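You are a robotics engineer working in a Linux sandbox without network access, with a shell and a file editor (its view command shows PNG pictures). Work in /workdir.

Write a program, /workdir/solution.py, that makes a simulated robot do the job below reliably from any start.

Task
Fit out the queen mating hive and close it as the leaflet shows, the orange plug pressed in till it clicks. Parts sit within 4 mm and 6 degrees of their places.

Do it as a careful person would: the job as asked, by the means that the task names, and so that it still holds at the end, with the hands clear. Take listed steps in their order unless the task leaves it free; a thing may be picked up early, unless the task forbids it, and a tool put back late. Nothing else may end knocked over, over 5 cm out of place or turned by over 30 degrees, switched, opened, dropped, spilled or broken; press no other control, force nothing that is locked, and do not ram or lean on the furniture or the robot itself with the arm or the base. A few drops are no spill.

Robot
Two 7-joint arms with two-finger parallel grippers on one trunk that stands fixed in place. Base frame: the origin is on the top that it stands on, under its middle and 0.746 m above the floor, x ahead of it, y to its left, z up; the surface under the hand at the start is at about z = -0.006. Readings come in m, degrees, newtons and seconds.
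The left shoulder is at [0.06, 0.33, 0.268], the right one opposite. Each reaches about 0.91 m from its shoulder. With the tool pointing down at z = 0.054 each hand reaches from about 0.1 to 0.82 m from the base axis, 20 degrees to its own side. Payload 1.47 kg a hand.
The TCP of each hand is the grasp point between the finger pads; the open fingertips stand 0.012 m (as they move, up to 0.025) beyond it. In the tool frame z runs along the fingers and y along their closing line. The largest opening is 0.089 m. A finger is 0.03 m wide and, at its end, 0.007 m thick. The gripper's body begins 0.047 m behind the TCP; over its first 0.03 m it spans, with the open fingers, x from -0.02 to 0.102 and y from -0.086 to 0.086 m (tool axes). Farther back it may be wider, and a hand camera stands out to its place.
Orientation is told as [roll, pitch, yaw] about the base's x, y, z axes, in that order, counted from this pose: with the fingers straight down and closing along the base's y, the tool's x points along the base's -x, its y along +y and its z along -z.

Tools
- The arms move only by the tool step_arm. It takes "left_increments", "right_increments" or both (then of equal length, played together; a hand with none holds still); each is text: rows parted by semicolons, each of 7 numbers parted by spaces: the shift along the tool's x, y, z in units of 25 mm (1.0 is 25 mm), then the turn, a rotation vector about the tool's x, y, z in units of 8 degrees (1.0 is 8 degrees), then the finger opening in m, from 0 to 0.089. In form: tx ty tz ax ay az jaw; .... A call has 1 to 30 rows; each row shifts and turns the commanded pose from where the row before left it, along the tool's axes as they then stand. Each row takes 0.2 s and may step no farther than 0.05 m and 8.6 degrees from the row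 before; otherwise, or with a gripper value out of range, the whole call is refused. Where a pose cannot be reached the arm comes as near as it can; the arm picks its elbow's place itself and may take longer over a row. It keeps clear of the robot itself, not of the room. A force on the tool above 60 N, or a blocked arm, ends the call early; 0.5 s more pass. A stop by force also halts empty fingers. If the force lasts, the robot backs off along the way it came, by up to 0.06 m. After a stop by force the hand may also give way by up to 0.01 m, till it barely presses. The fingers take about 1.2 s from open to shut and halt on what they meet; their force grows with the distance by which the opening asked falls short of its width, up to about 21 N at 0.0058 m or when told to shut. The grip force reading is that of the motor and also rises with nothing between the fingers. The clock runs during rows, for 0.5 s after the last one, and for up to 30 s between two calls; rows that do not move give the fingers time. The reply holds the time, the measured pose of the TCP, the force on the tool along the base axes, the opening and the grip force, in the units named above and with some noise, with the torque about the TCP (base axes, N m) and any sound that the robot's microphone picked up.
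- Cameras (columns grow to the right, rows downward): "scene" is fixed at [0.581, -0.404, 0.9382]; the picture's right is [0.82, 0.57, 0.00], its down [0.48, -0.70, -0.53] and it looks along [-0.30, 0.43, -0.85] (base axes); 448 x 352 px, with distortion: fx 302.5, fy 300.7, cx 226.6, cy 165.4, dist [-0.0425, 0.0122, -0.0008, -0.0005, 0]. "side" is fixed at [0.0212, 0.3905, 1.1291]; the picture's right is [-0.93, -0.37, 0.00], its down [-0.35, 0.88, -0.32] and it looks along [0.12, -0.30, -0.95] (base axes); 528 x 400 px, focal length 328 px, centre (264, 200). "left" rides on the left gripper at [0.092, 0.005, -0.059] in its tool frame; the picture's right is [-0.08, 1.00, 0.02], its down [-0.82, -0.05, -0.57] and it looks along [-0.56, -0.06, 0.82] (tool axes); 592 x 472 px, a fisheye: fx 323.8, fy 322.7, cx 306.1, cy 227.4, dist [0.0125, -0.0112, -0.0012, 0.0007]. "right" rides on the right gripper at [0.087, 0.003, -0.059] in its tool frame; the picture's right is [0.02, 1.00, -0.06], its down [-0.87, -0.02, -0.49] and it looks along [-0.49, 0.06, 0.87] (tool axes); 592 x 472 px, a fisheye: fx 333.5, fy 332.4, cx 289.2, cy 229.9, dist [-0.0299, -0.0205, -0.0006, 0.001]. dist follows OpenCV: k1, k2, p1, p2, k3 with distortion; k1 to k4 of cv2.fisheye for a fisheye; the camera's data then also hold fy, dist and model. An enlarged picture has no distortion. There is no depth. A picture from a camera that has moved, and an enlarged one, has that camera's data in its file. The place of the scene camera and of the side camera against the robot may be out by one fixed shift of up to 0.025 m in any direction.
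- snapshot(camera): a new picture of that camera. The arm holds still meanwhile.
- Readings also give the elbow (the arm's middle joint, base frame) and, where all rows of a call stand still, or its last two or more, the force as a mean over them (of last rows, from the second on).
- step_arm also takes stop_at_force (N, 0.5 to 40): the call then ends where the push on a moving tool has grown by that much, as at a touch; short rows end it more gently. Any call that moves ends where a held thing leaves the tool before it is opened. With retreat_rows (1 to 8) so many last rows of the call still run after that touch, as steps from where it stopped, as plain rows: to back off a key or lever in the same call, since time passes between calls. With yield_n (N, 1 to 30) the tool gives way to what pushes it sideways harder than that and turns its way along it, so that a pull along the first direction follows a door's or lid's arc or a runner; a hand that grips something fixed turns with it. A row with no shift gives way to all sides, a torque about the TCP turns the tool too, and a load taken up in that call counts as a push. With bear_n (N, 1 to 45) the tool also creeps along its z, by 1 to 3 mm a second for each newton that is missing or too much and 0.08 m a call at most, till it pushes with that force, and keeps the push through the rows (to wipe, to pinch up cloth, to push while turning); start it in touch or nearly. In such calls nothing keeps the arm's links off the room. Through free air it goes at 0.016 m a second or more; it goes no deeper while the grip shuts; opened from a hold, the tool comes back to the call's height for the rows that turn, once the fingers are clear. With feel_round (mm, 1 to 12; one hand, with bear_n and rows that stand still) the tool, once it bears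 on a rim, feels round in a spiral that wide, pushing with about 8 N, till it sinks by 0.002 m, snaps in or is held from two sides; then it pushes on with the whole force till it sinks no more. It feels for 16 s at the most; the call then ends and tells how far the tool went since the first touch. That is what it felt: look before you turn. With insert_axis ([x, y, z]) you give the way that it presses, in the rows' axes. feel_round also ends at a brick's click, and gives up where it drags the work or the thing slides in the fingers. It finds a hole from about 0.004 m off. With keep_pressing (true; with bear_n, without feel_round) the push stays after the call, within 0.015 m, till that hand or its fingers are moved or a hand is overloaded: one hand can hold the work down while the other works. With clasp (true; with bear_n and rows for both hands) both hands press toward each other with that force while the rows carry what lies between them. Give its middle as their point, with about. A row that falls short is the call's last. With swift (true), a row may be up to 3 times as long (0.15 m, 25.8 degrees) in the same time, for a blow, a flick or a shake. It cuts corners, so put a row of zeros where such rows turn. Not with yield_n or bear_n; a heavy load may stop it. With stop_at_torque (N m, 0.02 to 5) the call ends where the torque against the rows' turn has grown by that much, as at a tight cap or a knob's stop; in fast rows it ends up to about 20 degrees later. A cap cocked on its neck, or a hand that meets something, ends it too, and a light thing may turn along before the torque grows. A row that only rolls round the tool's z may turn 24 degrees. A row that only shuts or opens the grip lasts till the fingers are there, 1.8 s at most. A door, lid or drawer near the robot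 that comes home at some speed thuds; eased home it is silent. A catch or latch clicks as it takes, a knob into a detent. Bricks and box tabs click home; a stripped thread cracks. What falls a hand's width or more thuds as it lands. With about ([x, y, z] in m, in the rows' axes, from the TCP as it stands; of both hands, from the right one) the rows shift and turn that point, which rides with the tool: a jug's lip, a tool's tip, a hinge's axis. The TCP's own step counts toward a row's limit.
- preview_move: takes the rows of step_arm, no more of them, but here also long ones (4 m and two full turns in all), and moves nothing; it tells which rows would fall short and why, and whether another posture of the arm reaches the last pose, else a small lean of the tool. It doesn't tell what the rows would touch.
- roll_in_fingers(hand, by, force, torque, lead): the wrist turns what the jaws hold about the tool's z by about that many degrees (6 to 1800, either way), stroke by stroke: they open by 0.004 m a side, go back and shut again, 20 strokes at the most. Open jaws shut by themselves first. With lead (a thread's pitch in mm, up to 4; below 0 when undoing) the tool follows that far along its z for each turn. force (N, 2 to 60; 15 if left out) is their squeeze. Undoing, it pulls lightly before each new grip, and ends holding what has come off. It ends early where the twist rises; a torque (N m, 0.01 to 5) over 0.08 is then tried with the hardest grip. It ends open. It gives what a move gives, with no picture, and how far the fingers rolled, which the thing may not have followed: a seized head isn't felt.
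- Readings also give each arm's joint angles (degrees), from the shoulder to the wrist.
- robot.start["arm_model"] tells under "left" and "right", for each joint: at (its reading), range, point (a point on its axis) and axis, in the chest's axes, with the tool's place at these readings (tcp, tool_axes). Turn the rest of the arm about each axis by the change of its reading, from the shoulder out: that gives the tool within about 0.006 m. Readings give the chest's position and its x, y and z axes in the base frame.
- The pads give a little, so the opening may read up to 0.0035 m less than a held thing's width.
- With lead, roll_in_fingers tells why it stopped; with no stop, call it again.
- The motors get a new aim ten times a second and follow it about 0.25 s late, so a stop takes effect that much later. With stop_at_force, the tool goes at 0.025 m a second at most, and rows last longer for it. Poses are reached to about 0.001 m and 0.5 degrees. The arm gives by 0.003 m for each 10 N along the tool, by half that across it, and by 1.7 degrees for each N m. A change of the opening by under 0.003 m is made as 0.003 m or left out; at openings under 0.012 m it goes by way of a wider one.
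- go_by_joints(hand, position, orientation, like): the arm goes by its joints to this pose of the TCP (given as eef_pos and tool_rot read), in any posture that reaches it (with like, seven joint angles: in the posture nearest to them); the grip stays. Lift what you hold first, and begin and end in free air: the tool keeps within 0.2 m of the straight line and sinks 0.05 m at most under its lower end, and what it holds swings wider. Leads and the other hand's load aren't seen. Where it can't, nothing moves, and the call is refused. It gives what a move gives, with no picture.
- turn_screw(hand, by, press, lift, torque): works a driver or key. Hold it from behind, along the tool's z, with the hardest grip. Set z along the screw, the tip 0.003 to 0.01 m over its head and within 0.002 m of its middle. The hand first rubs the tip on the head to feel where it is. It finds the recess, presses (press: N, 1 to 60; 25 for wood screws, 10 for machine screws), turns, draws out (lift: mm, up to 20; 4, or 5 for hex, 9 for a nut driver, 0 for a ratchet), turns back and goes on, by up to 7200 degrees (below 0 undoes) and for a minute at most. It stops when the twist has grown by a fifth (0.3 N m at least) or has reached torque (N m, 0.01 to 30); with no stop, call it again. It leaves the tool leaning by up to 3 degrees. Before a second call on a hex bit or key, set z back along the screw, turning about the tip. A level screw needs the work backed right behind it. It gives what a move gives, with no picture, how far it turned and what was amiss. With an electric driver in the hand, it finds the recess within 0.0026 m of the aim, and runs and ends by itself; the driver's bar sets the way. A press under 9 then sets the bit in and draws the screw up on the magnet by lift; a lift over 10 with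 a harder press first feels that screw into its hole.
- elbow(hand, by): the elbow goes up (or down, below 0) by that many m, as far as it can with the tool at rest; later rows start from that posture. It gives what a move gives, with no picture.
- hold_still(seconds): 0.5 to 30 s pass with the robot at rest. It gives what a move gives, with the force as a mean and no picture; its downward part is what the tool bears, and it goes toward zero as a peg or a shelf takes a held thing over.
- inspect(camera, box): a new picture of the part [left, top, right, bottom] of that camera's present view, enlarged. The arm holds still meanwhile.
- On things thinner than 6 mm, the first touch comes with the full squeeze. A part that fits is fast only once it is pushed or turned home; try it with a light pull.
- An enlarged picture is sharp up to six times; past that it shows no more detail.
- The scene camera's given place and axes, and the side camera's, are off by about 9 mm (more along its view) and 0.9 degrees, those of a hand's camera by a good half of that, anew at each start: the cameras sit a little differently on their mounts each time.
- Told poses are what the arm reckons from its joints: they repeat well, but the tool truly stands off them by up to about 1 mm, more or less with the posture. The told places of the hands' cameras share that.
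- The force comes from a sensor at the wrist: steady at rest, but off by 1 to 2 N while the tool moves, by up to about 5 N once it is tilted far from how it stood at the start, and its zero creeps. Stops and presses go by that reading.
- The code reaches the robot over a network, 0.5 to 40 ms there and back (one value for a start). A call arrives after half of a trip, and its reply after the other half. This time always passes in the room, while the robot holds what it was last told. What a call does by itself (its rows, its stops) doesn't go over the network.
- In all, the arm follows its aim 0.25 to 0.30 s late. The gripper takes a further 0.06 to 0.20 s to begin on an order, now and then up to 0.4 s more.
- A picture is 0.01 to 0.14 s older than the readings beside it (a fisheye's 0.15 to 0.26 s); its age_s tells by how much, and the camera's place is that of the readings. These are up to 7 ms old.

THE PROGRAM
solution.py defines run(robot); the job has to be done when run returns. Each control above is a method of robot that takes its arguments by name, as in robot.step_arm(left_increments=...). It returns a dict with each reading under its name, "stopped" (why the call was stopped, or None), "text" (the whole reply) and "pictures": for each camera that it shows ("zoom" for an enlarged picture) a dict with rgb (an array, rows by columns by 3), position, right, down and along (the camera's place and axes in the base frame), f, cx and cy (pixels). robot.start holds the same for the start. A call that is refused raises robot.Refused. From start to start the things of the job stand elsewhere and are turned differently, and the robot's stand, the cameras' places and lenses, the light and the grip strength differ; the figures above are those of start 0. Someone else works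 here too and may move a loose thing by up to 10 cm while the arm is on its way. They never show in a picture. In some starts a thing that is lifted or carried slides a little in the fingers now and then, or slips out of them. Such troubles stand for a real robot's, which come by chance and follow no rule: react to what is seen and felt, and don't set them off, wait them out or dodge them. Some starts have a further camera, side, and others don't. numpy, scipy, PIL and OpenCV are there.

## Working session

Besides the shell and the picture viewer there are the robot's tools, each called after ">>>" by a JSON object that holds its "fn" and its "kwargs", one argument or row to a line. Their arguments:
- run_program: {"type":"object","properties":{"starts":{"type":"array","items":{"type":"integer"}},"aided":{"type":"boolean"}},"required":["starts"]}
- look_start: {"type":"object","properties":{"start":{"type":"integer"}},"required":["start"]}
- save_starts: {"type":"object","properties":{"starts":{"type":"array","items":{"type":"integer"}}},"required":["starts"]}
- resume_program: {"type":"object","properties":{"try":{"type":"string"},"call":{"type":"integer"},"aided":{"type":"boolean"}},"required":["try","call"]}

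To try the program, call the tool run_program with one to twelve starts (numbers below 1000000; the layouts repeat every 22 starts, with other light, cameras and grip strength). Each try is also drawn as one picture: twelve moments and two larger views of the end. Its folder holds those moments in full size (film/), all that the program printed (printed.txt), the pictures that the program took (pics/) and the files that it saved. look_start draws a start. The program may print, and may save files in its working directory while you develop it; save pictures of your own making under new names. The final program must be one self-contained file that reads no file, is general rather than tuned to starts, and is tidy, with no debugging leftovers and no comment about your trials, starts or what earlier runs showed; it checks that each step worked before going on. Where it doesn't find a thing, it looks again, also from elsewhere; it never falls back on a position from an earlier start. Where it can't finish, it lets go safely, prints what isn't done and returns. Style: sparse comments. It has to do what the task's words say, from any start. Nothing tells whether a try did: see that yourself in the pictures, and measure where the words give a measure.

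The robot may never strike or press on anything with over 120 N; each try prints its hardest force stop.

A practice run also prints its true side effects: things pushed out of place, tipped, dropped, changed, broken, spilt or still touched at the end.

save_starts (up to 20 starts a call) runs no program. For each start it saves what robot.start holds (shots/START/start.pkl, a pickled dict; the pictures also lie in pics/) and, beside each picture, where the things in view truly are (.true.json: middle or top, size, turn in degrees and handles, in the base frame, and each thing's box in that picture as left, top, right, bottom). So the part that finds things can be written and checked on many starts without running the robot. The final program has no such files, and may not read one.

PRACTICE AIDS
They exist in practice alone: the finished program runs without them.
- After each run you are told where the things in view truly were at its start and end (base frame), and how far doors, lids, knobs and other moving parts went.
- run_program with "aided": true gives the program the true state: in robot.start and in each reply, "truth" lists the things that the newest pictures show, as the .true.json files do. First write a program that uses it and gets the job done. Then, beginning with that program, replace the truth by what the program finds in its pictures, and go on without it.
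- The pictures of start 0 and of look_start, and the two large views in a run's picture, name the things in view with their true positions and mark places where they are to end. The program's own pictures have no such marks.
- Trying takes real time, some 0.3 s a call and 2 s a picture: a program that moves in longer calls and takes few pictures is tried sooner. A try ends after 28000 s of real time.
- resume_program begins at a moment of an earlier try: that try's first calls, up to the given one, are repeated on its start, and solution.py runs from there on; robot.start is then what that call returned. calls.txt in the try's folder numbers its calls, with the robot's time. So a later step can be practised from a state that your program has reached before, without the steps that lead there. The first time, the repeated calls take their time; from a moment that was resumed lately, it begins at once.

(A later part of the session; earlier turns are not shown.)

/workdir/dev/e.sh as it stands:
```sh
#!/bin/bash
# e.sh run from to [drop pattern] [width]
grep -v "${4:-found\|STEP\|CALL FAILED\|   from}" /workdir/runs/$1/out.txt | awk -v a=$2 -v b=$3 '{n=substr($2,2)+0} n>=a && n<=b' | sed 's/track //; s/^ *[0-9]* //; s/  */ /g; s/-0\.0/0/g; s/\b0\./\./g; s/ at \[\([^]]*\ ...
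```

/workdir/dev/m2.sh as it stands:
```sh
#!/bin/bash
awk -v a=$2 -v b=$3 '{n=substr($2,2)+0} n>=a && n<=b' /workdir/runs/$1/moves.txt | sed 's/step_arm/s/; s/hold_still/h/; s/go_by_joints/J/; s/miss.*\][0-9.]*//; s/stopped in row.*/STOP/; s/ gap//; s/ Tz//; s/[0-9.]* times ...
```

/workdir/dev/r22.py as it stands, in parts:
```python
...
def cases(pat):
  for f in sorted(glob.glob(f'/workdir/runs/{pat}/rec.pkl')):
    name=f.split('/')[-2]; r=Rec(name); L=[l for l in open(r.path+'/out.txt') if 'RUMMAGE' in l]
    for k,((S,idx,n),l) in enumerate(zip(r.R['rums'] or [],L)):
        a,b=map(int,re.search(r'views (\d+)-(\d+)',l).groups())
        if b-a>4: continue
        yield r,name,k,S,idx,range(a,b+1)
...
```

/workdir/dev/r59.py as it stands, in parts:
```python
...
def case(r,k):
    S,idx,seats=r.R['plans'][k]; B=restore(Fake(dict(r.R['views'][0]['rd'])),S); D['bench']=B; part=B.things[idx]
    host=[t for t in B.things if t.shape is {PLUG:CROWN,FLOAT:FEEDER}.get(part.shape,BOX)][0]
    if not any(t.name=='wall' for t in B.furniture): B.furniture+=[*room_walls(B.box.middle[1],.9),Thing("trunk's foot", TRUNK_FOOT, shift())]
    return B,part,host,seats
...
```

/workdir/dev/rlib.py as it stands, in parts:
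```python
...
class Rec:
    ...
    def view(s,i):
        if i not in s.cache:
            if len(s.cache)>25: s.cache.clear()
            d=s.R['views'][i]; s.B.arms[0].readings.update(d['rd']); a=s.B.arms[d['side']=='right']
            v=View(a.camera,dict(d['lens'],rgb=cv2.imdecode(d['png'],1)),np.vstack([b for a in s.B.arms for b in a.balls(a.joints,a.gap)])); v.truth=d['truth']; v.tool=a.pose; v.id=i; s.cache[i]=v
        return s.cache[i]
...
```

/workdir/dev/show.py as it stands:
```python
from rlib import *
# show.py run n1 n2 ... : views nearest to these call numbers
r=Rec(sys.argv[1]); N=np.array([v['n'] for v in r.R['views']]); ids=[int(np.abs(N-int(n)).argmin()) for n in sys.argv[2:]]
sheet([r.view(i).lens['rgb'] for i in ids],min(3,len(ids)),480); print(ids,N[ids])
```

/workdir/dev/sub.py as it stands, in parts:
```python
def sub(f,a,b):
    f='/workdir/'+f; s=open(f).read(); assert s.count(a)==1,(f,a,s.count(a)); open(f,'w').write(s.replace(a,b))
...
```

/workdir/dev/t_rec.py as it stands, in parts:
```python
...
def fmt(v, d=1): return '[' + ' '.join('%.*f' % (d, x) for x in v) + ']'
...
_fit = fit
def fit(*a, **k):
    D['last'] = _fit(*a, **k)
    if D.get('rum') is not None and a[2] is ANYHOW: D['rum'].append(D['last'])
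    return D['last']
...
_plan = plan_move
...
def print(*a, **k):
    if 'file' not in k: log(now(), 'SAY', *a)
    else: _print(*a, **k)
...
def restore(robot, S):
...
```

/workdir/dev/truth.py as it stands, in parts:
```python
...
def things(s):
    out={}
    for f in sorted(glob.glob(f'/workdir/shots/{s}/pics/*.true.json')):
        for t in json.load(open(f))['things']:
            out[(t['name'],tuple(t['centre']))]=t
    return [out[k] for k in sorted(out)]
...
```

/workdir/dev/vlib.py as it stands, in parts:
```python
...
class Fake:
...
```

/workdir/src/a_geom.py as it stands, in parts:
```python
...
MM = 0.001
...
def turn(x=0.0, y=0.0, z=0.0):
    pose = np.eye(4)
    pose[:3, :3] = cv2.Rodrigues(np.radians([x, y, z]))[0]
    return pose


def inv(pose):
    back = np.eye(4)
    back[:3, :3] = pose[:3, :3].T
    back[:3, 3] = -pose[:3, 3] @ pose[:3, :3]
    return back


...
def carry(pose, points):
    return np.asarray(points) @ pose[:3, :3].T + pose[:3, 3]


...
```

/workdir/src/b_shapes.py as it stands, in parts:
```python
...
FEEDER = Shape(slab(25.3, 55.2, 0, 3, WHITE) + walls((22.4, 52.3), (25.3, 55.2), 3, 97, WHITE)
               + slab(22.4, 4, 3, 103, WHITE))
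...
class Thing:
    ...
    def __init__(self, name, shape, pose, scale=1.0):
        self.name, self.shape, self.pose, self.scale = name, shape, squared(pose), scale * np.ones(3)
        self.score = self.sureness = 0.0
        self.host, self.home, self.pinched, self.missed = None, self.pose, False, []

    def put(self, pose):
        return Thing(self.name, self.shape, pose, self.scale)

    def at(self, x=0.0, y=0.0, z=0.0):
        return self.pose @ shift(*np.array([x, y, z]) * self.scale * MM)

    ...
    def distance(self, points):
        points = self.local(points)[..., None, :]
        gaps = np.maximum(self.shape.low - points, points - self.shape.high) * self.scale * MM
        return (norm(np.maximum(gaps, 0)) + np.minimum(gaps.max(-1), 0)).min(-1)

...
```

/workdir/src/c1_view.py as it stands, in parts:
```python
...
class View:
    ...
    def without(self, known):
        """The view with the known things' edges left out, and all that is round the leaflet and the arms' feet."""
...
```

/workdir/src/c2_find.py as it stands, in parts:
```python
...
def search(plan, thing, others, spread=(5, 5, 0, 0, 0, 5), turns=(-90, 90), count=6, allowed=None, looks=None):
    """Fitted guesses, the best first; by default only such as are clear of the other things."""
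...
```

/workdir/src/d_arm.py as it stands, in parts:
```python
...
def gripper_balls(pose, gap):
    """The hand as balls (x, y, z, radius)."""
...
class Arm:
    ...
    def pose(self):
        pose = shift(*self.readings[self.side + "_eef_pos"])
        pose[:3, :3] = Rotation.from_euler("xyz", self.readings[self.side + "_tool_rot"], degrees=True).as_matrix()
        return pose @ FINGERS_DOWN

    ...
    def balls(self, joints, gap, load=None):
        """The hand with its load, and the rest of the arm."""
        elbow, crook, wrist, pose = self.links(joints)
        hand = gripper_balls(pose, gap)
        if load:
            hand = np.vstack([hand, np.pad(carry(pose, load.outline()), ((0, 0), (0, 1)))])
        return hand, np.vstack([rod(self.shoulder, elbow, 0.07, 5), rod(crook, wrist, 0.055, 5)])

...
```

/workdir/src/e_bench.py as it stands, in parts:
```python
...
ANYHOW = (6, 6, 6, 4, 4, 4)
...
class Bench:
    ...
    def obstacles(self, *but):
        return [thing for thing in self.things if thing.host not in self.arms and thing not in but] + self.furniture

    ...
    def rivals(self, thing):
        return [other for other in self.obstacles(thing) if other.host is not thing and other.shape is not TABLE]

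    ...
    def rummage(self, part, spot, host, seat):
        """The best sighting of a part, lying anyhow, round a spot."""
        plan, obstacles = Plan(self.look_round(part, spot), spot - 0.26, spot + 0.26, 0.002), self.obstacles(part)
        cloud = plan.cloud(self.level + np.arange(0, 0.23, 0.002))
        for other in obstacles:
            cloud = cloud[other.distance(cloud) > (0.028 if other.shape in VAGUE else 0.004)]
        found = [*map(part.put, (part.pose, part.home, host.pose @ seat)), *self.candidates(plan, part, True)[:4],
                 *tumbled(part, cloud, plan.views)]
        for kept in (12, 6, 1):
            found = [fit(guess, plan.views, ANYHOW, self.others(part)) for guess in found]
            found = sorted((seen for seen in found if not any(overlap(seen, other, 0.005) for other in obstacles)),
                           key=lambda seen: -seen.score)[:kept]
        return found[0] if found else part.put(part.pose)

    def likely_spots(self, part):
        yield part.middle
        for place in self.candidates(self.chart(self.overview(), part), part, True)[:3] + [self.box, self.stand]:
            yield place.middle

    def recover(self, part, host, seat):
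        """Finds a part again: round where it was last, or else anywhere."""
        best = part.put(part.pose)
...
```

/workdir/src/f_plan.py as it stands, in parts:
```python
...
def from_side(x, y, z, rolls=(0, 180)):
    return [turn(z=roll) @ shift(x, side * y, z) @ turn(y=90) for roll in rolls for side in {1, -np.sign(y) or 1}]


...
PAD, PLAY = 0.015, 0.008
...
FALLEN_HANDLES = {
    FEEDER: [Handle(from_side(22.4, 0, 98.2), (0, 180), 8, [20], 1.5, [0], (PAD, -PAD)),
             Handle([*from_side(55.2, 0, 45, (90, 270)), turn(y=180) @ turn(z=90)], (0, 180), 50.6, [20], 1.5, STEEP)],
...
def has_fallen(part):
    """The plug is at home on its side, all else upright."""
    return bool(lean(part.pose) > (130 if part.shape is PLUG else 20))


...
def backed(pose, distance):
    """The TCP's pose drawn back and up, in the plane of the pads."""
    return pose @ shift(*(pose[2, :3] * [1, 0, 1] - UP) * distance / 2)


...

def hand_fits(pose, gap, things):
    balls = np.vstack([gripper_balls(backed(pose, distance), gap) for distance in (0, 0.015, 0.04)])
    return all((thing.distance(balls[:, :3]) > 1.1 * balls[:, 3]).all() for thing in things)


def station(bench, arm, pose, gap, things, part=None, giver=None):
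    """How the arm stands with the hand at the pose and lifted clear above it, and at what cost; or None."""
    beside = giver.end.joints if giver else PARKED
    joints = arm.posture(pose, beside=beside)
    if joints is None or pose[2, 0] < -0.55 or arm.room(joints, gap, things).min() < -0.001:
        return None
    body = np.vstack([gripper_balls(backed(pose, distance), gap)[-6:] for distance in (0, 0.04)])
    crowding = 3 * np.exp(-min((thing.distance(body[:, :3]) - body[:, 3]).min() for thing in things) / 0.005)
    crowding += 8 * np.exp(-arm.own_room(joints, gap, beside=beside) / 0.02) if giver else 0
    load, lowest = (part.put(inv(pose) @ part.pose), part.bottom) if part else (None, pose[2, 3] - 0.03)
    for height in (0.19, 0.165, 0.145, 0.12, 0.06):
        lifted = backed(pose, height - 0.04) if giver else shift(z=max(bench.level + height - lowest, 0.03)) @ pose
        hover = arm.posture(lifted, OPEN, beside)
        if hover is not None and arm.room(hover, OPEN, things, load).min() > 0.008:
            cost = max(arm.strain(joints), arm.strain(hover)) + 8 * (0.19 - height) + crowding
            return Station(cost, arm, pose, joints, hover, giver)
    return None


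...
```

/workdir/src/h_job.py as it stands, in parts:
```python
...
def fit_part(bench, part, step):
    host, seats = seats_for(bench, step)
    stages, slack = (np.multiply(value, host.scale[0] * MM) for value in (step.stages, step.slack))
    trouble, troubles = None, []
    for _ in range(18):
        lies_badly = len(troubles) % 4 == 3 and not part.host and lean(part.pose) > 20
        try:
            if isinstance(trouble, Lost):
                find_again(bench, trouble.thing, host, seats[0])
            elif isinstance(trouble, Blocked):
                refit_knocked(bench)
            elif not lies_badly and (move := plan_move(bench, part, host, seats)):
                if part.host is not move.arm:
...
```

```bash
cd /workdir/dev; ./m2.sh 037_start338 215 300 | awk 'NR<=200' | cut -c1-70 | tail -62; ./m2.sh 037_start338 300 1700 | awk 'NR%40==0' | cut -c1-70
```

```text
 437 #239 r h [495 -415 130.4] [-0.4 0.5 -2.2] 10.4 -0.03 
 442 #240 r h [495 -415 130.4] [-0.4 0.5 -2.3] 10.4 -0.02 
 448 #241 r h [495 -415 130.4] [-0.3 0.4 -2.4] 10.4 -0.01 
 453 #242 r h [495 -415 130.4] [-0.3 0.5 -2.4] 10.4 -0.03 
 459 #243 r h [495 -415 130.4] [-0.4 0.3 -2.4] 10.4 -0.04 
 464 #244 r h [495 -415 130.4] [-0.5 0.4 -2.3] 10.4 -0.03 
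 470 #245 r h [495 -415 130.4] [-0.4 0.3 -2.5] 10.4 -0.04 
 475 #246 r h [495 -415 130.4] [-0.3 0.5 -2.4] 10.4 -0.02 
 481 #247 r h [495 -415 130.4] [-0.4 0.5 -2.3] 10.4 -0.02 
 486 #248 r h [495 -415 130.4] [-0.4 0.6 -2.4] 10.4 -0.02 
 492 #249 r h [495 -415 130.4] [-0.2 0.6 -2.3] 10.4 -0.03 
 497 #250 r h [495 -415 130.4] [-0.3 0.4 -2.4] 10.4 -0.03 
 503 #251 r h [495 -415 130.4] [-0.3 0.6 -2.4] 10.4 -0.04 
 508 #252 r h [495 -415 130.4] [-0.3 0.5 -2.4] 10.4 -0.03 
 514 #253 r h [495 -415 130.4] [-0.3 0.6 -2.5] 10.4 -0.04 
 520 #254 r h [495 -415 130.4] [-0.4 0.5 -2.5] 10.4 -0.05 
 525 #255 r h [495 -415 130.4] [-0.3 0.5 -2.5] 10.4 -0.03 
 530 #256 r h [495 -415 130.5] [-0.6 0.6 -2.3] 10.4 -0.04 
 536 #257 r h [495 -415 130.5] [-0.5 0.5 -2.2] 10.4 -0.05 
 542 #258 r h [495 -415 130.6] [-0.4 0.4 -2.1] 10.4 -0.05 
 547 #259 r h [495 -415 130.6] [-0.4 0.2 -1.8] 10.4 -0.02 
 553 #260 r h [495 -415 130.7] [-0.4 0.4 -1.7] 10.4 -0.02 
 558 #261 r h [495 -415 130.7] [-0.5 0.4 -1.7] 10.4 -0.03 
 564 #262 r h [495 -415 131.0] [-0.6 0.5 -1.5] 10.4 -0.04 
 564 #263 r s [495 -416 131.9] [-0.9 0.3 -2.4] 10.4 -0.09 
 567 #264 r h [495 -416 132.0] [-0.8 0.0 -2.4] 10.4 -0.08 
 572 #265 r h [495 -416 132.0] [-0.5 0.3 -2.5] 10.4 -0.06 
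 578 #266 r h [495 -416 132.0] [-0.6 0.3 -2.4] 10.4 -0.04 
 584 #267 r h [495 -416 132.0] [-0.5 0.2 -2.4] 10.4 -0.05 
 589 #268 r h [495 -416 132.0] [-0.7 0.2 -2.4] 10.4 -0.04 
 595 #269 r h [495 -416 132.0] [-0.6 0.2 -2.5] 10.4 -0.04 
 600 #270 r h [495 -416 132.0] [-0.5 0.3 -2.3] 10.4 -0.04 
 606 #271 r h [495 -416 132.0] [-0.4 0.2 -2.3] 10.4 -0.04 
 611 #272 r h [495 -416 132.0] [-0.4 0.3 -2.4] 10.4 -0.05 
 617 #273 r h [495 -416 132.0] [-0.4 0.3 -2.5] 10.4 -0.03 
 622 #274 r h [495 -416 132.0] [-0.5 0.2 -2.4] 10.4 -0.04 
 628 #275 r h [495 -416 132.0] [-0.4 0.1 -2.4] 10.4 -0.03 
 633 #276 r h [495 -416 132.0] [-0.4 0.3 -2.4] 10.4 -0.03 
 639 #277 r h [495 -416 132.1] [-0.5 0.3 -2.3] 10.4 -0.05 
 644 #278 r h [495 -416 132.1] [-0.4 0.3 -2.2] 10.4 -0.04 
 650 #279 r h [495 -416 132.2] [-0.4 0.2 -2.0] 10.4 -0.04 
 655 #280 r h [495 -416 132.2] [-0.4 0.1 -1.9] 10.4 -0.03 
 661 #281 r h [495 -416 132.3] [-0.4 0.2 -1.8] 10.4 -0.04 
 666 #282 r h [495 -416 132.3] [-0.3 0.2 -1.7] 10.4 -0.04 
 667 #283 r s [494 -415 133.5] [-0.6 -0.1 -3.3] 10.4 0.02 
 670 #284 r h [495 -415 133.6] [-0.6 0.4 -2.8] 10.4 0.00 
 675 #285 r h [494 -415 133.6] [-0.7 0.3 -2.9] 10.4 0.00 
 681 #286 r h [494 -415 133.6] [-0.7 0.3 -3.0] 10.4 -0.02 
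 686 #287 r h [494 -415 133.6] [-0.7 0.4 -2.9] 10.4 -0.01 
 692 #288 r h [494 -415 133.6] [-0.7 0.2 -2.9] 10.4 -0.01 
 697 #289 r h [494 -415 133.6] [-0.6 0.3 -3.0] 10.4 -0.01 
 703 #290 r h [494 -415 133.6] [-0.7 0.2 -2.9] 10.4 -0.01 
 708 #291 r h [494 -415 133.6] [-0.6 0.2 -3.0] 10.4 -0.02 
 714 #292 r h [494 -415 133.6] [-0.6 0.2 -3.0] 10.4 -0.02 
 719 #293 r h [494 -415 133.6] [-0.7 0.2 -2.9] 10.4 -0.02 
 725 #294 r h [494 -415 133.6] [-0.7 0.3 -2.9] 10.4 -0.02 
 730 #295 r h [494 -415 133.6] [-0.6 0.4 -2.9] 10.4 -0.02 
 736 #296 r h [494 -415 133.6] [-0.6 0.3 -2.8] 10.4 -0.01 
 742 #297 r h [494 -415 133.7] [-0.6 0.3 -2.8] 10.4 -0.01 
 747 #298 r h [494 -415 133.7] [-0.5 0.3 -2.7] 10.4 -0.01 
 752 #299 r h [494 -415 133.7] [-0.6 0.3 -2.7] 10.4 -0.01 
 758 #300 r h [494 -415 133.7] [-0.6 0.3 -2.6] 10.4 -0.03 
 958 #339 r h [495 -416 136.6] [-0.9 0.2 -3.0] 10.4 -0.01 
1163 #379 r h [495 -416 139.7] [-0.8 0.4 -2.7] 10.4 -0.03 
1274 #419 r h [495 -415 139.7] [-0.7 0.2 -2.2] 10.4 -0.03 
1480 #459 r h [495 -415 142.4] [-0.5 1.1 -2.1] 10.4 0.00 
1614 #499 r s [496 -413 145.4] [-0.5 1.3 0.7] 18.4 -0.01 
1792 #539 r s [496 -415 148.7] [-0.4 1.3 -2.3] 10.4 -0.09 
2002 #579 r h [495 -414 150.7] [0.0 0.9 -1.3] 10.4 -0.01 
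2208 #619 r h [495 -414 153.5] [-0.2 1.0 -1.4] 10.4 -0.01 
2413 #659 r h [496 -415 156.7] [0.0 0.9 -2.1] 10.4 0.01 
2610 #699 r h [496 -414 160.9] [-0.2 0.8 -2.2] 10.4 0.01 
2824 #739 r h [496 -415 162.3] [-0.1 0.7 -1.9] 10.4 0.02 
3029 #779 r h [496 -414 165.3] [-0.5 0.8 -1.8] 10.4 0.01 
3235 #819 r h [495 -414 168.6] [-0.5 1.2 -2.1] 10.4 0.00 
3440 #859 r h [495 -414 171.3] [-0.6 0.7 -1.7] 10.4 0.01 
3646 #899 r h [496 -414 174.9] [-0.6 0.7 -1.9] 10.4 0.03 
3851 #939 r h [496 -414 177.4] [-0.6 0.4 -1.7] 10.4 0.02 
3995 #979 r h [494 -415 176.4] [-0.1 0.8 -1.3] 10.4 0.00 
4192 #1019 r h [495 -415 180.9] [-0.2 0.8 -2.1] 10.4 0.00 
4405 #1059 r h [494 -415 182.2] [-0.3 0.7 -2.1] 10.4 0.03 
4611 #1099 r h [494 -415 185.0] [0.2 0.8 -1.7] 10.4 0.01 
4816 #1139 r h [494 -415 188.1] [0.5 0.7 -1.7] 10.4 -0.03 
5022 #1179 r h [494 -415 191.5] [-0.2 0.2 -1.8] 10.4 -0.01 
5227 #1219 r h [494 -415 194.2] [-0.5 0.2 -1.7] 10.4 0.00 
5433 #1259 r h [494 -414 197.5] [-0.7 0.5 -1.8] 10.4 -0.02 
5544 #1299 r h [496 -416 195.8] [-0.5 0.1 -1.4] 10.4 -0.03 
5665 #1339 r h [496 -415 197.6] [-0.2 -0.2 -0.9] 10.4 -0.02 
5863 #1379 r h [497 -415 201.8] [-0.4 0.4 -0.6] 10.4 0.00 
5983 #1419 r h [498 -415 203.3] [-0.6 0.0 -1.3] 10.4 -0.01 
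6188 #1459 r h [497 -415 206.2] [-0.6 0.0 -1.8] 10.4 -0.02 
6394 #1499 r h [497 -414 209.4] [-0.9 0.4 -1.9] 10.4 0.00 
6529 #1539 r h [497 -416 212.1] [-0.9 0.5 -1.6] 10.4 -0.04 
6734 #1579 r h [497 -415 215.5] [-0.8 0.4 -1.9] 10.4 -0.02 
6847 #1619 r snapshot [488 -181 257.9] [-0.6 0.1 0.4] 10.4 0.00 taken
6893 #1659 l h [262 -79 395.9] [0.1 0.8 0.5] 60.0 -0.03 
6933 #1699 r s [489 -183 140.1] [-1.0 0.8 2.9] 10.4 0.01 
```

```bash
cd /workdir/dev; ./m2.sh 037_start343 630 662 | cut -c1-80; ./e.sh 037_start343 625 665 'found\|STEP' 140
```

```text
1881 #630 r h [408 -117 227.0] [0.5 -0.1 -0.7] 10.8 0.00 
1882 #631 r h [408 -117 227.0] [0.4 0.1 -0.5] 10.8 -0.01 
1882 #632 r snapshot [408 -117 227.0] [0.4 0.1 -0.5] 10.8 0.00 taken
1883 #633 r s [408 -117 242.2] [0.4 0.0 -0.7] 10.8 0.00 
1885 #634 r s [409 -117 308.2] [0.1 -0.1 -1.0] 10.8 -0.01 
1887 #635 l s [416 -274 136.0] [-0.7 -1.0 1.8] 0.0 0.16 
1890 #636 l J [493 -240 230.9] [-0.7 -1.3 2.3] 0.0 0.19 
1892 #637 l s [494 -240 231.3] [-0.8 -1.1 2.1] 59.6 0.18 
1893 #638 l J [544 -263 289.6] [-1.1 -0.7 1.6] 59.6 0.15 
1895 #639 l J [516 -302 262.5] [-0.3 -1.2 2.3] 59.6 0.23 
1897 #640 r J [518 -105 453.9] [0.1 0.2 -0.9] 10.8 -0.04 
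1898 #641 l s [515 -303 262.2] [-0.8 -1.2 2.2] 59.6 0.21 
1900 #642 l J [458 -350 284.4] [-1.0 -1.2 1.7] 59.6 0.19 
1902 #643 r J [475 -67 442.6] [0.1 0.2 -0.4] 10.8 -0.02 
1902 #644 l s [458 -350 285.5] [-0.6 -1.3 2.0] 59.6 0.20 
1904 #645 l J [411 -380 332.6] [-0.5 -1.1 1.9] 59.6 0.16 
1906 #646 r J [432 -38 431.9] [0.2 0.0 -0.5] 10.8 -0.02 
1907 #647 l s [411 -380 333.4] [-0.6 -0.6 2.1] 59.6 0.13 
1909 #648 l J [435 -411 391.8] [-0.8 -0.3 1.9] 59.6 0.16 
1910 #649 r J [389 -18 424.3] [0.1 0.1 -0.7] 10.8 -0.03 
1911 #650 l s [435 -411 391.5] [-0.9 -0.3 1.9] 59.6 0.16 
1913 #651 l J [414 -404 460.2] [-0.7 0.2 1.7] 59.6 0.10 
1915 #652 r J [430 -5 621.9] [-0.3 -0.3 -1.1] 10.8 -0.04 
1916 #653 l s [414 -404 460.1] [-0.6 0.1 1.8] 59.6 0.10 
1918 #654 r J [492 -387 508.3] [0.3 0.1 -0.5] 10.8 -0.04 
1920 #655 r J [258 -612 431.4] [0.2 0.1 -0.6] 10.8 -0.01 
1921 #656 r J [243 -591 413.4] [0.4 0.2 -0.7] 10.8 0.02 
1924 #657 l J [693 322 393.8] [-0.5 -1.0 2.5] 59.6 0.11 
1927 #658 l J [242 591 413.5] [0.5 -0.4 2.4] 59.6 -0.02 
1930 #659 r J [495 -333 357.7] [0.2 -0.2 -0.4] 10.8 -0.02 
1932 #660 r J [394 89 308.4] [0.1 0.1 -0.8] 10.8 -0.01 
1933 #661 r h [394 89 308.2] [0.6 0.2 -0.4] 10.8 0.00 
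1933 #662 r inspect [394 89 308.2] [0.6 0.2 -0.4] 10.8 0.00 
#632 38 stand .56 d [-3.3 3.5 0] [.0 0 -2.8] err - 
#632 lift .2 score .56 view 46 -
#640 SAY excluder: the left arm has no clear way
#641 PLAN 5 excluder right to box slant 26/15 drop 5 cost 1.7 
#643 SAY excluder: the left arm has no clear way
#644 PLAN 6 excluder right to box slant 21/15 drop 5 cost 1.7 
#646 SAY excluder: the left arm has no clear way
#647 PLAN 7 excluder right to box slant 17/15 drop 5 cost 1.7 
#649 SAY excluder: the left arm has no clear way
#650 PLAN 8 excluder right to box slant 17/15 drop 5 cost 1.7 
#652 SAY excluder: the left arm has no clear way
#653 PLAN 9 excluder right to box slant 51/15 drop 5 cost 2.0 
#662 39 box .60 d [.3 .0 0] [.0 0 .1] err - 
#662 40 excluder held .22 d [.1 -1.5 .1] [-1.5 .0 .1] v1 0s err -
```

```bash
cd /workdir/dev; ./e.sh 037_start331 1466 1640 | grep -v " box \| frame \| float \| feeder \| excluder \| lid \| crown" ; ./m2.sh 037_start331 1475 1480;  ./m2.sh 037_start331 1509 1514; ./m2.sh 037_start331 1544 1549; echo; ./e.sh 037_start336 360 1300 | grep -E "PLAN|SAY|stand|lift|RUMM"
```

```text
#1469 PLAN 14 plug left to table slant 15/15 drop 0 cost .6 
#1472 135 plug .63 d [-.7 -1.6 .0] [.0 0 .4] err - 
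#1475 136 plug .68 d [-.7 .3 .0] [.0 0 0] err - 
#1480 SAY plug: the plug is not between the fingers
#1500 RUMMAGE plug True views 125-129 top .78 - at [542 -95 5] 30s
#1500 PLAN 15 plug left to table slant 13/13 drop 0 cost 1.3 
#1506 141 plug .75 d [-.2 -1.4 .0] [0 .0 .1] err - 
#1509 142 plug .78 d [-.3 -.1 0] [.0 0 .0] err - 
#1514 SAY plug: the plug is not between the fingers
#1535 RUMMAGE plug True views 132-136 top .81 - at [542 -95 6] 30s
#1535 PLAN 16 plug left to table slant 14/14 drop 0 cost 1.5 
#1541 147 plug .60 d [0 -.5 .0] [0 .0 .1] err - 
#1544 148 plug .63 d [-.4 .7 0] [.0 0 0] err - 
#1549 SAY plug: the plug is not between the fingers
#1571 RUMMAGE plug True views 139-143 top .75 - at [542 -95 6] 29s
#1579 SAY plug: the plug cannot be gripped where it lay
#1598 RUMMAGE plug True views 144-148 top .79 - at [543 -94 4] 27s
#1598 PLAN 17 plug right to table slant 23/23 drop 0 cost 1.1 
#1601 157 plug .73 d [-.2 .1 .0] [.0 0 -.2] err - 
#1604 158 plug .76 d [1.3 1.2 .0] [.0 .0 .7] err - 
#1613 159 plug held .41 d [-.7 -.2 .6] [.1 -.6 0] v1 0s err -
#1617 160 plug held .47 d [.4 .1 .4] [0 .3 .0] v1 0s err -
#1624 161 plug .67 d [-2.2 -.2 0] [0 0 -.8] err - 
#1627 162 plug .90 d [-.1 -.4 0] [.0 0 .5] err - 
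#1638 165 plug held .67 d [.3 -.2 .9] [.1 1.8 .0] v1 0s err -
4727 #1475 l inspect [529 -109 61.2] [0.6 0.9 0.5] 59.7 0.00 
4728 #1476 l s [531 -107 61.1] [0.6 1.0 0.7] 30.8 0.02 
4730 #1477 l s [529 -110 39.1] [1.8 0.0 0.9] 30.4 -0.01 STOP
4731 #1478 l h [529 -109 38.9] [3.8 -0.4 -0.1] 29.9 -0.08 
4732 #1479 l s [529 -109 38.9] [3.9 -0.4 -0.1] 29.9 -0.08 
4733 #1480 l s [528 -108 61.7] [0.3 1.0 0.6] 30.8 0.03 
4814 #1509 l inspect [530 -108 62.2] [0.4 1.0 0.5] 59.7 0.00 
4816 #1510 l s [531 -109 62.2] [0.5 1.1 0.6] 30.8 0.03 
4818 #1511 l s [530 -109 43.7] [3.9 0.3 -0.8] 30.4 -0.10 STOP
4819 #1512 l h [530 -109 43.7] [3.8 0.3 -0.8] 30.4 -0.10 
4819 #1513 l s [530 -109 43.7] [3.7 0.4 -1.0] 30.4 -0.09 
4821 #1514 l s [530 -109 63.4] [0.2 0.7 0.7] 30.8 0.04 
4902 #1544 l inspect [530 -107 63.0] [0.5 0.7 0.8] 59.7 0.00 
4903 #1545 l s [531 -106 63.7] [0.3 0.8 0.7] 30.8 0.03 
4905 #1546 l s [530 -108 39.0] [1.9 1.2 0.7] 30.8 -0.08 STOP
4906 #1547 l h [529 -108 38.8] [2.6 1.4 1.0] 30.8 -0.11 
4907 #1548 l s [529 -108 38.8] [2.7 1.3 1.2] 30.8 -0.12 
4908 #1549 l s [529 -107 62.7] [0.1 0.6 0.4] 30.8 0.03 

#368 SAY excluder: the excluder is pinched in the stand
#373 PLAN 6 excluder right to box slant 15/15 drop 7 cost 11.1 
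#636 lift 10.0 score .51 view 74 -
#774 lift 9.4 score .55 view 77 -
#908 lift 11.6 score .56 view 80 -
#967 lift 10.5 score .57 view 83 -
#1131 58 stand .09 d [8.3 -5.2 0] [.0 0 1.7] err - NOT SEEN
#1131 lift .0 score .09 view 86 -
#1167 PLAN 7 frame right to box slant 0/0 drop 0 cost .1 
#1172 SAY frame: the frame is not where it was
#1190 70 stand .07 d [-1.7 8.1 .0] [.0 0 5.9] err - NOT SEEN
#1243 RUMMAGE frame True views 97-112 top .44 - at [437 -465 58] 41s
#1243 PLAN 8 frame right to box slant 1/0 drop 0 cost .0 
#1262 76 stand .62 d [.8 -.7 .0] [.0 0 .1] err - 
#1262 lift -.2 score .62 view 115 -
#1297 PLAN 9 frame right to box slant 0/0 drop 0 cost .0 
```

```bash
cd /workdir/dev; ./m2.sh 037_start336 1105 1136 | cut -c1-80; ./e.sh 037_start336 960 1135; python3 show.py 037_start336 967 975 1131; cp ../view/a.jpg ../view/b.jpg; python3 show.py 037_start331 1472 1475 1604
```

```text
3891 #1105 r h [390 -345 198.7] [-0.8 1.1 -2.2] 10.8 0.03 
3897 #1106 r h [390 -345 198.7] [-0.8 1.1 -2.0] 10.8 0.02 
3902 #1107 r h [390 -345 198.8] [-0.8 1.1 -1.7] 10.8 0.04 
3908 #1108 r h [390 -345 198.6] [-0.9 1.0 -1.4] 10.8 0.04 
3909 #1109 r s [389 -346 200.1] [-0.5 0.3 -2.6] 10.8 0.14 
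3911 #1110 r h [389 -345 200.3] [-0.7 0.5 -2.5] 10.8 0.06 
3917 #1111 r h [389 -345 200.3] [-0.6 0.9 -2.4] 10.8 0.05 
3922 #1112 r h [389 -345 200.3] [-0.6 1.0 -2.1] 10.8 0.04 
3928 #1113 r h [389 -345 200.4] [-0.7 1.2 -2.1] 10.8 0.05 
3933 #1114 r h [389 -345 200.4] [-0.7 1.3 -2.1] 10.8 0.04 
3939 #1115 r h [389 -345 200.4] [-0.9 1.1 -2.2] 10.8 0.04 
3944 #1116 r h [389 -345 200.4] [-0.9 1.1 -2.2] 10.8 0.04 
3950 #1117 r h [389 -345 200.4] [-0.8 1.5 -2.1] 10.8 0.04 
3955 #1118 r h [389 -345 200.4] [-0.8 1.2 -2.1] 10.8 0.04 
3961 #1119 r h [389 -345 200.4] [-0.9 1.0 -2.1] 10.8 -0.05 
3966 #1120 r h [389 -345 200.3] [-1.9 0.7 -2.4] 10.8 -0.19 
3972 #1121 r h [389 -345 200.3] [-1.8 0.7 -2.3] 10.8 -0.19 
3977 #1122 r h [389 -345 200.3] [-1.6 0.7 -1.9] 10.8 -0.19 
3983 #1123 r h [389 -345 200.5] [-1.6 1.1 -1.4] 10.8 -0.16 
3984 #1124 r s [389 -346 201.5] [-1.4 0.7 -2.4] 10.8 -0.13 
3986 #1125 r h [390 -345 202.4] [-0.5 1.3 0.2] 10.8 0.04 
3987 #1126 r s [389 -345 204.7] [-2.1 1.5 -1.5] 10.8 -0.06 
3988 #1127 r h [389 -345 204.4] [-2.2 0.9 -1.2] 10.8 -0.19 
3989 #1128 r s [390 -345 211.8] [-0.1 0.8 0.6] 10.8 0.01 
3990 #1129 r h [390 -345 211.9] [0.2 0.9 0.9] 10.8 0.00 
3991 #1130 r h [390 -345 211.9] [0.4 1.2 1.0] 10.8 0.01 
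3991 #1131 r snapshot [390 -345 211.9] [0.4 1.2 1.0] 10.8 0.00 taken
3992 #1132 r s [390 -346 224.7] [-0.7 0.9 1.0] 10.8 0.03 
3993 #1133 r h [390 -346 224.2] [-0.7 0.8 0.8] 10.8 0.03 
3994 #1134 r s [390 -346 239.1] [-0.8 0.7 0.8] 10.8 0.02 
3996 #1135 r s [389 -345 311.5] [-0.7 0.9 0.7] 10.8 0.04 
3999 #1136 r J [398 -123 311.1] [-1.7 0.5 1.6] 10.8 -0.06 
#967 lift 10.5 score .57 view 83 -
#972 56 excluder .53 d [.4 .3 -1.4] [.4 .1 -.1] err - 
#975 57 excluder .55 d [-.1 .1 .1] [.1 0 .1] err - 
#1131 58 stand .09 d [8.3 -5.2 0] [.0 0 1.7] err - NOT SEEN
#1131 lift .0 score .09 view 86 -
[83, 85, 86] [ 967  975 1131]
[123, 124, 150] [1472 1475 1604]
```

View /workdir/view/b.jpg

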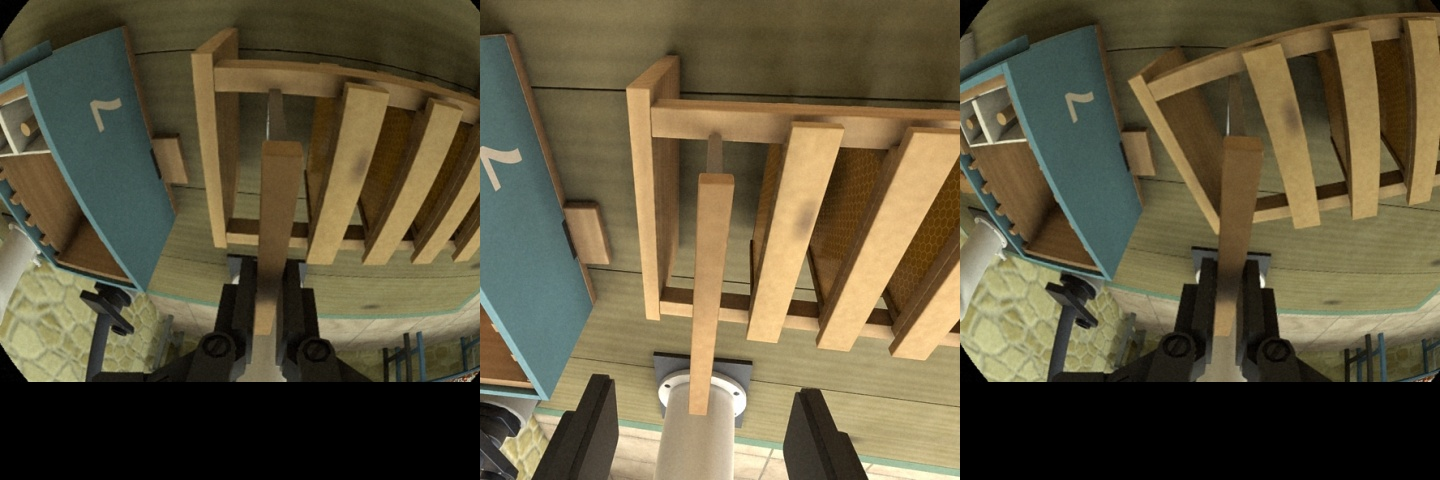

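```bash
cd /workdir/dev; cat > r71.py <<'E'
from r59 import *
solution.log=lambda *a:None
for name,k,stop in (('331',14,(529,-110,39.1)),('331',15,(530,-109,43.7)),('331',16,(530,-108,39)),('330',4,(175.2,-86.9,62)),('330',7,(120.5,-77,71.9))):
    r=Rec('037_start'+name); B,part,host,seats=case(r,k); m=solution._plan(B,part,host,seats)
    goal=part.pose@m.grip.pose; P=goal.copy(); P[:3,3]=np.array(stop)*MM; balls=gripper_balls(P,m.grip.width+PLAY)
    print(name,k,'goal',fmt(goal[:3,3]/MM),'x',fmt(P[:3,0],2),'y',fmt(P[:3,1],2),'z',fmt(P[:3,2],2))
    for t in B.obstacles():
        d=t.distance(balls[:,:3])-balls[:,3]; i=d.argmin()
        if d[i]<.02: print('   ',t.name,'%.1f'%(d[i]/MM),fmt(carry(inv(P),balls[i,:3])/MM,0),balls[i,3]/MM, 'path',fmt([(t.distance(b[:,:3])-b[:,3]).min()/MM for b in (gripper_balls(backed(goal,x),m.grip.width+PLAY) for x in np.arange(0,.041,.005))]))
E
python3 r71.py; ./m2.sh 037_start342 1318 1323; ./m2.sh 037_start342 1349 1354; ./e.sh 037_start342 1285 1400 | grep -E "PLAN|RUMM|SAY"; ./m2.sh 037_start343 752 757;  ./e.sh 037_start343 740 790 | grep -E "PLAN|RUMM|SAY"; ./m2.sh 037_start336 301 306; ./e.sh 037_start336 290 330 | grep -E "PLAN|RUMM|SAY"
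```

```text
331 14 goal [528.3 -110.5 22.4] x [0.63 0.73 -0.26] y [0.76 -0.65 0.00] z [-0.17 -0.20 -0.97]
    box 2.3 [-0 -47 -44] 15.0 path [9.5 6.5 4.2 3.1 3.2 3.6 4.0 5.3 7.5]
    plug 4.0 [12 -19 21] 3.5 path [4.2 4.2 4.2 4.2 4.8 7.6 11.5 15.9 20.5]
    table 19.3 [12 19 21] 3.5 path [2.6 7.5 12.4 17.3 22.2 27.2 32.1 37.0 41.9]
331 15 goal [528.2 -110.6 23.2] x [0.63 0.74 -0.23] y [0.76 -0.65 0.00] z [-0.15 -0.18 -0.97]
    box 2.3 [-0 -47 -44] 15.0 path [7.9 4.9 2.7 1.7 1.9 2.3 2.7 4.3 6.9]
    plug 4.8 [12 -19 21] 3.5 path [4.2 4.2 4.2 4.2 4.8 7.6 11.5 15.9 20.5]
331 16 goal [528.3 -110.6 24.1] x [0.63 0.74 -0.24] y [0.76 -0.65 -0.00] z [-0.16 -0.19 -0.97]
    box 2.6 [0 -47 -44] 15.0 path [7.7 4.8 2.9 2.1 2.5 2.8 3.4 5.1 7.8]
    plug 3.8 [12 19 21] 3.5 path [4.2 4.2 4.2 4.2 4.8 7.6 11.5 15.9 20.5]
    table 19.3 [12 19 21] 3.5 path [4.4 9.3 14.2 19.1 24.1 29.0 33.9 38.8 43.8]
330 4 goal [176.4 -93.2 28.4] x [-0.33 0.80 -0.50] y [0.92 0.38 -0.00] z [0.19 -0.46 -0.87]
    box 5.6 [0 42 -44] 15.0 path [10.5 7.8 6.0 5.1 5.0 5.0 5.3 6.6 8.8]
    feeder -0.0 [-12 12 22] 3.5 path [4.0 4.0 2.5 1.2 0.5 -0.4 -2.1 0.2 4.7]
    float 18.8 [89 3 -68] 24.0 path [23.2 22.2 21.2 20.2 19.1 18.1 17.1 16.1 15.1]
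330 7 goal [120.8 -76.1 47.8] x [0.43 -0.90 -0.00] y [-0.90 -0.43 -0.00] z [0.00 0.00 -1.00]
    feeder 1.7 [12 -12 22] 3.5 path [0.7 0.8 1.0 0.8 0.8 2.8 7.1 11.8 16.6]
4314 #1318 l s [414 83 161.6] [0.4 0.4 0.7] 13.2 0.03 
4315 #1319 l s [414 84 161.8] [0.3 0.4 0.5] 13.2 0.02 
4316 #1320 l h [414 84 161.7] [0.6 0.5 0.7] 13.2 0.05 
4317 #1321 l s [414 84 161.6] [0.4 0.5 0.2] 0.0 0.03 
4318 #1322 l s [414 84 161.6] [0.5 0.5 0.3] 12.9 0.04 
4319 #1323 l s [412 73 197.6] [0.0 0.4 0.8] 12.9 0.00 
4381 #1349 l s [413 75 196.0] [-0.4 0.2 0.8] 12.9 -0.03 
4383 #1350 l s [414 86 159.4] [-0.2 0.5 0.9] 12.9 -0.01 
4384 #1351 l h [414 85 159.7] [-0.3 0.5 0.8] 12.9 -0.02 
4386 #1352 l s [414 85 159.7] [0.0 0.4 0.6] 0.0 0.00 
4387 #1353 l s [414 86 159.6] [-0.1 0.2 0.7] 12.9 0.00 
4388 #1354 l s [413 74 196.6] [0.0 0.4 0.9] 12.9 -0.01 
#1287 SAY frame: the frame slipped out of the fingers
#1308 RUMMAGE frame True views 99-103 top .55 - at [364 84 123] 34s
#1308 PLAN 11 frame HANDOVER w5 s31 right to box slant 90/15 drop 9 cost 7.3 
#1323 SAY frame: the frame is not between the fingers
#1342 RUMMAGE frame True views 106-110 top .57 - at [364 84 122] 34s
#1342 PLAN 12 frame HANDOVER w5 s30 right to box slant 90/15 drop 9 cost 7.3 
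#1354 SAY frame: the frame is not between the fingers
#1373 RUMMAGE frame True views 113-117 top .50 - at [363 84 122] 34s
#1373 PLAN 13 frame HANDOVER w5 s30 right to box slant 90/15 drop 9 cost 6.6 
2061 #752 r inspect [345 -284 161.8] [-0.1 0.0 -0.1] 60.5 0.00 
2062 #753 r s [346 -283 160.7] [0.1 0.3 -0.2] 29.3 -0.02 
2065 #754 r s [347 -283 124.5] [-0.1 0.0 0.4] 29.3 0.00 STOP
2066 #755 r h [347 -283 124.5] [0.1 0.0 0.0] 29.3 -0.01 
2067 #756 r s [347 -283 124.5] [-0.1 0.2 0.1] 29.3 -0.01 
2068 #757 r s [346 -285 160.6] [0.0 -0.1 -0.2] 29.3 -0.02 
#744 PLAN 11 frame right to box slant 0/0 drop 0 cost .1 
#757 SAY frame: the frame is not between the fingers
#775 RUMMAGE frame True views 65-69 top .45 - at [347 -284 56] 31s
#775 PLAN 12 frame right to box slant 0/0 drop 0 cost .2 
 527 #301 r inspect [431 -148 168.4] [-0.2 0.1 0.4] 60.0 0.00 
 528 #302 r s [432 -147 169.3] [-0.2 0.1 0.2] 21.3 0.00 
 531 #303 r s [437 -147 134.6] [0.0 0.2 0.8] 21.3 -0.01 STOP
 532 #304 r h [437 -146 134.6] [0.1 0.1 0.8] 21.3 0.00 
 532 #305 r s [437 -146 134.6] [-0.1 0.2 0.8] 21.3 -0.01 
 534 #306 r s [432 -147 168.6] [-0.1 0.1 0.0] 21.3 0.00 
#295 PLAN 3 float right to feeder slant 15/15 drop 0 cost 1.0 
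#306 SAY float: the float is not between the fingers
#327 RUMMAGE float True views 60-64 top .39 - at [439 -146 64] 29s
#327 PLAN 4 float right to feeder slant 14/15 drop 0 cost .3 
```

```bash
cd /workdir/dev; cat > r72.py <<'E'
from r22 import *
solution.log=lambda *a:None
r=Rec('037_start330')
def both(t,V,spread,others):
    o=[]
    for g in (t,t.put(t.at(z=97)@turn(x=180))):
        f=solution._fit(g,V,spread,others); o.append((f.score,np.trace(f.sureness[:2,:2]) if np.ndim(f.sureness) else 0))
    return '%s  %.2f %4.0f | %.2f %4.0f  ratio %.2f %.2f'%(fmt(t.pose[:3,2],1),*o[0],*o[1],o[0][0]/o[1][0],o[0][1]/o[1][1])
for k in (6,7,10,11,14,15,18,19,22,23,28,29):
    t,V,spread,others,frame=r.case(k); print('grasp',k,both(t,V,spread,others))
import re
L=[l for l in open(r.path+'/out.txt') if 'RUMMAGE' in l]
for k,p in ((0,1),(1,2),(3,3),(4,5),(5,6),(7,7)):
    a,b=map(int,re.search(r'views (\d+)-(\d+)',L[k]).groups()); S,idx,_=r.R['plans'][p]; B=restore(Fake(dict(r.R['views'][0]['rd'])),S); t=B.things[idx]
    V=[r.view(i).without(B.rivals(t)) for i in range(a,b+1)]; print('rum',k,both(t,V,ANYHOW,B.others(t)))
E
python3 r72.py
```

```text
grasp 6 [-0.6 -0.8 0.0]  0.38  112 | 0.36   98  ratio 1.04 1.14
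grasp 7 [-0.6 -0.8 0.0]  0.24   38 | 0.42   33  ratio 0.58 1.15
grasp 10 [0.6 0.8 0.0]  0.59   74 | 0.60   73  ratio 0.98 1.01
grasp 11 [0.6 0.8 0.0]  0.63   56 | 0.67   56  ratio 0.94 1.00
grasp 14 [-0.4 0.9 0.0]  0.54  146 | 0.57   96  ratio 0.95 1.53
grasp 15 [-0.4 0.9 0.0]  0.39   57 | 0.34   24  ratio 1.16 2.40
grasp 18 [-0.4 0.9 -0.0]  0.56  142 | 0.64   96  ratio 0.87 1.47
grasp 19 [-0.4 0.9 -0.0]  0.48   50 | 0.56   25  ratio 0.86 2.01
grasp 22 [0.4 -0.9 0.0]  0.40  113 | 0.35   95  ratio 1.15 1.19
grasp 23 [0.4 -0.9 0.0]  0.21   30 | 0.42   28  ratio 0.50 1.07
grasp 28 [-0.4 0.9 0.0]  0.59   74 | 0.60   73  ratio 0.98 1.01
grasp 29 [-0.4 0.9 0.0]  0.65   54 | 0.71   53  ratio 0.91 1.01
rum 0 [0.6 0.8 0.0]  0.48  145 | 0.42  141  ratio 1.14 1.03
rum 1 [-0.6 -0.8 0.0]  0.54  160 | 0.52  197  ratio 1.04 0.81
rum 3 [0.6 0.8 0.0]  0.62  193 | 0.59  167  ratio 1.04 1.16
rum 4 [-0.4 0.9 -0.0]  0.55  162 | 0.54  158  ratio 1.02 1.02
rum 5 [0.4 -0.9 0.0]  0.54  165 | 0.54  189  ratio 1.00 0.88
rum 7 [-0.4 0.9 0.0]  0.60  174 | 0.55  176  ratio 1.07 0.99
```

```bash
cd /workdir/dev; cat > ed1.py <<'E'
from sub import sub
sub('src/b_shapes.py', "self.score = self.sureness = 0.0", "self.score, self.sureness = 0.0, np.zeros((9, 9))")
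sub('src/e_bench.py', """                           key=lambda seen: -seen.score)[:kept]
        return found[0] if found else part.put(part.pose)
""", """                           key=lambda seen: -seen.score)[:kept]
        if found and part.shape is FEEDER and has_fallen(found[0]):
            return self.right_way_round(part, found[0], plan.views)
        return found[0] if found else part.put(part.pose)

    def right_way_round(self, feeder, seen, views):
        \"\"\"Only its opening tells the feeder's ends apart, so it also counts how many edges each way explains.\"\"\"
        reverse = fit(seen.put(seen.at(z=97) @ turn(x=180)), views, ANYHOW, self.others(feeder))
        return max(seen, reverse, key=lambda way: way.score * np.trace(way.sureness[:2, :2]))
""")
sub('src/f_plan.py', """def hand_fits(pose, gap, things):
    balls = np.vstack([gripper_balls(backed(pose, distance), gap) for distance in (0, 0.015, 0.04)])
""", """def swept(pose, gap):
    \"\"\"The hand's balls, all along its way in to the pose.\"\"\"
    balls, way = gripper_balls(pose, gap), (backed(pose, 0.04) - pose)[:, 3]
    return np.vstack([balls + part * way for part in np.linspace(0, 1, 6)])


def hand_fits(pose, gap, things):
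    balls = swept(pose, gap)
""")
sub('src/f_plan.py', """    body = np.vstack([gripper_balls(backed(pose, distance), gap)[-6:] for distance in (0, 0.04)])
""", """    body = np.array([ball for ball in swept(pose, gap) if ball[3] > 0.011])
""")
sub('src/f_plan.py', "from_side(22.4, 0, 98.2)", "from_side(22.4, 0, 98.8)")
sub('src/h_job.py', "for _ in range(18):", "for _ in range(30):")
E
cp -r ../src /tmp/src037; PYTHONPATH=. python3 ed1.py; cd ..; ./build.sh t_common t_rec; cd dev; ./e.sh 037_start348 1049 1119; ./m2.sh 037_start348 1003 1015; ./m2.sh 037_start348 1043 1048; python3 show.py 037_start348 1004 1015 1048
```

```text
#1070 PLAN 16 roof left to box slant 15/1 drop 0 cost .1 
#1076 136 box .00 d [.0 .0 .0] [.0 .0 .0] err - NOT SEEN
#1076 137 roof held .49 d [1.2 -.6 -.8] [-.5 -.1 .1] v1 0s err -
#1083 138 box .00 d [.0 .0 .0] [.0 .0 .0] err - NOT SEEN
#1083 139 box .48 d [1.8 .9 .0] [.0 .0 0] err - 
#1083 140 roof held .30 d [1.5 1.2 3.2] [.3 .4 .2] v2 3s err -
#1089 141 box .00 d [.0 .0 .0] [.0 .0 .0] err - NOT SEEN
#1089 142 box .51 d [0 .1 .0] [.0 0 0] err - 
#1089 143 roof held .41 d [-2.0 -.6 -2.6] [-.5 -.2 -.3] v2 0s err -
#1100 144 box .00 d [.0 .0 .0] [.0 .0 .0] err - NOT SEEN
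#1100 145 box .57 d [.1 .1 .0] [.0 0 -.1] err - 
#1100 146 roof .37 d [-.2 -.6 -.3] [.1 .1 .3] err - 
#1119 END
2545 #1003 l h [330 -149 276.6] [0.6 0.2 -5.1] 22.8 0.00 
2545 #1004 l snapshot [330 -149 276.6] [0.6 0.2 -5.1] 22.8 0.00 taken
2547 #1005 r J [137 -399 550.3] [0.4 -0.1 1.1] 60.0 -0.01 
2547 #1006 r J FAILED go_by_joints was refused: it found no way there; nothing moved
2549 #1008 r J [317 -560 430.5] [0.5 -0.5 0.7] 60.0 -0.01 
2549 #1009 r J FAILED go_by_joints was refused: it found no way there; nothing moved
2551 #1011 r J [78 -553 610.0] [0.3 -0.5 1.2] 60.0 0.01 
2552 #1012 l h [330 -149 276.7] [0.6 0.0 -5.2] 22.8 0.00 
2552 #1013 l snapshot [330 -149 276.7] [0.6 0.0 -5.2] 22.8 0.00 taken
2554 #1014 r h [78 -553 609.8] [0.2 -0.3 1.2] 60.0 -0.01 
2554 #1015 r inspect [78 -553 609.8] [0.2 -0.3 1.2] 60.0 0.00 
2601 #1043 l snapshot [331 -147 277.4] [0.3 0.1 -5.0] 22.8 0.00 taken
2605 #1044 r J [80 -554 609.8] [0.5 -0.2 0.7] 60.0 0.01 
2606 #1045 l h [330 -147 277.5] [0.3 0.0 -5.1] 22.8 -0.01 
2606 #1046 l snapshot [330 -147 277.5] [0.3 0.0 -5.1] 22.8 0.00 taken
2607 #1047 r h [80 -554 609.6] [0.4 -0.2 0.8] 60.0 0.00 
2607 #1048 r inspect [80 -554 609.6] [0.4 -0.2 0.8] 60.0 0.00 
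[111, 113, 122] [1004 1015 1048]
```

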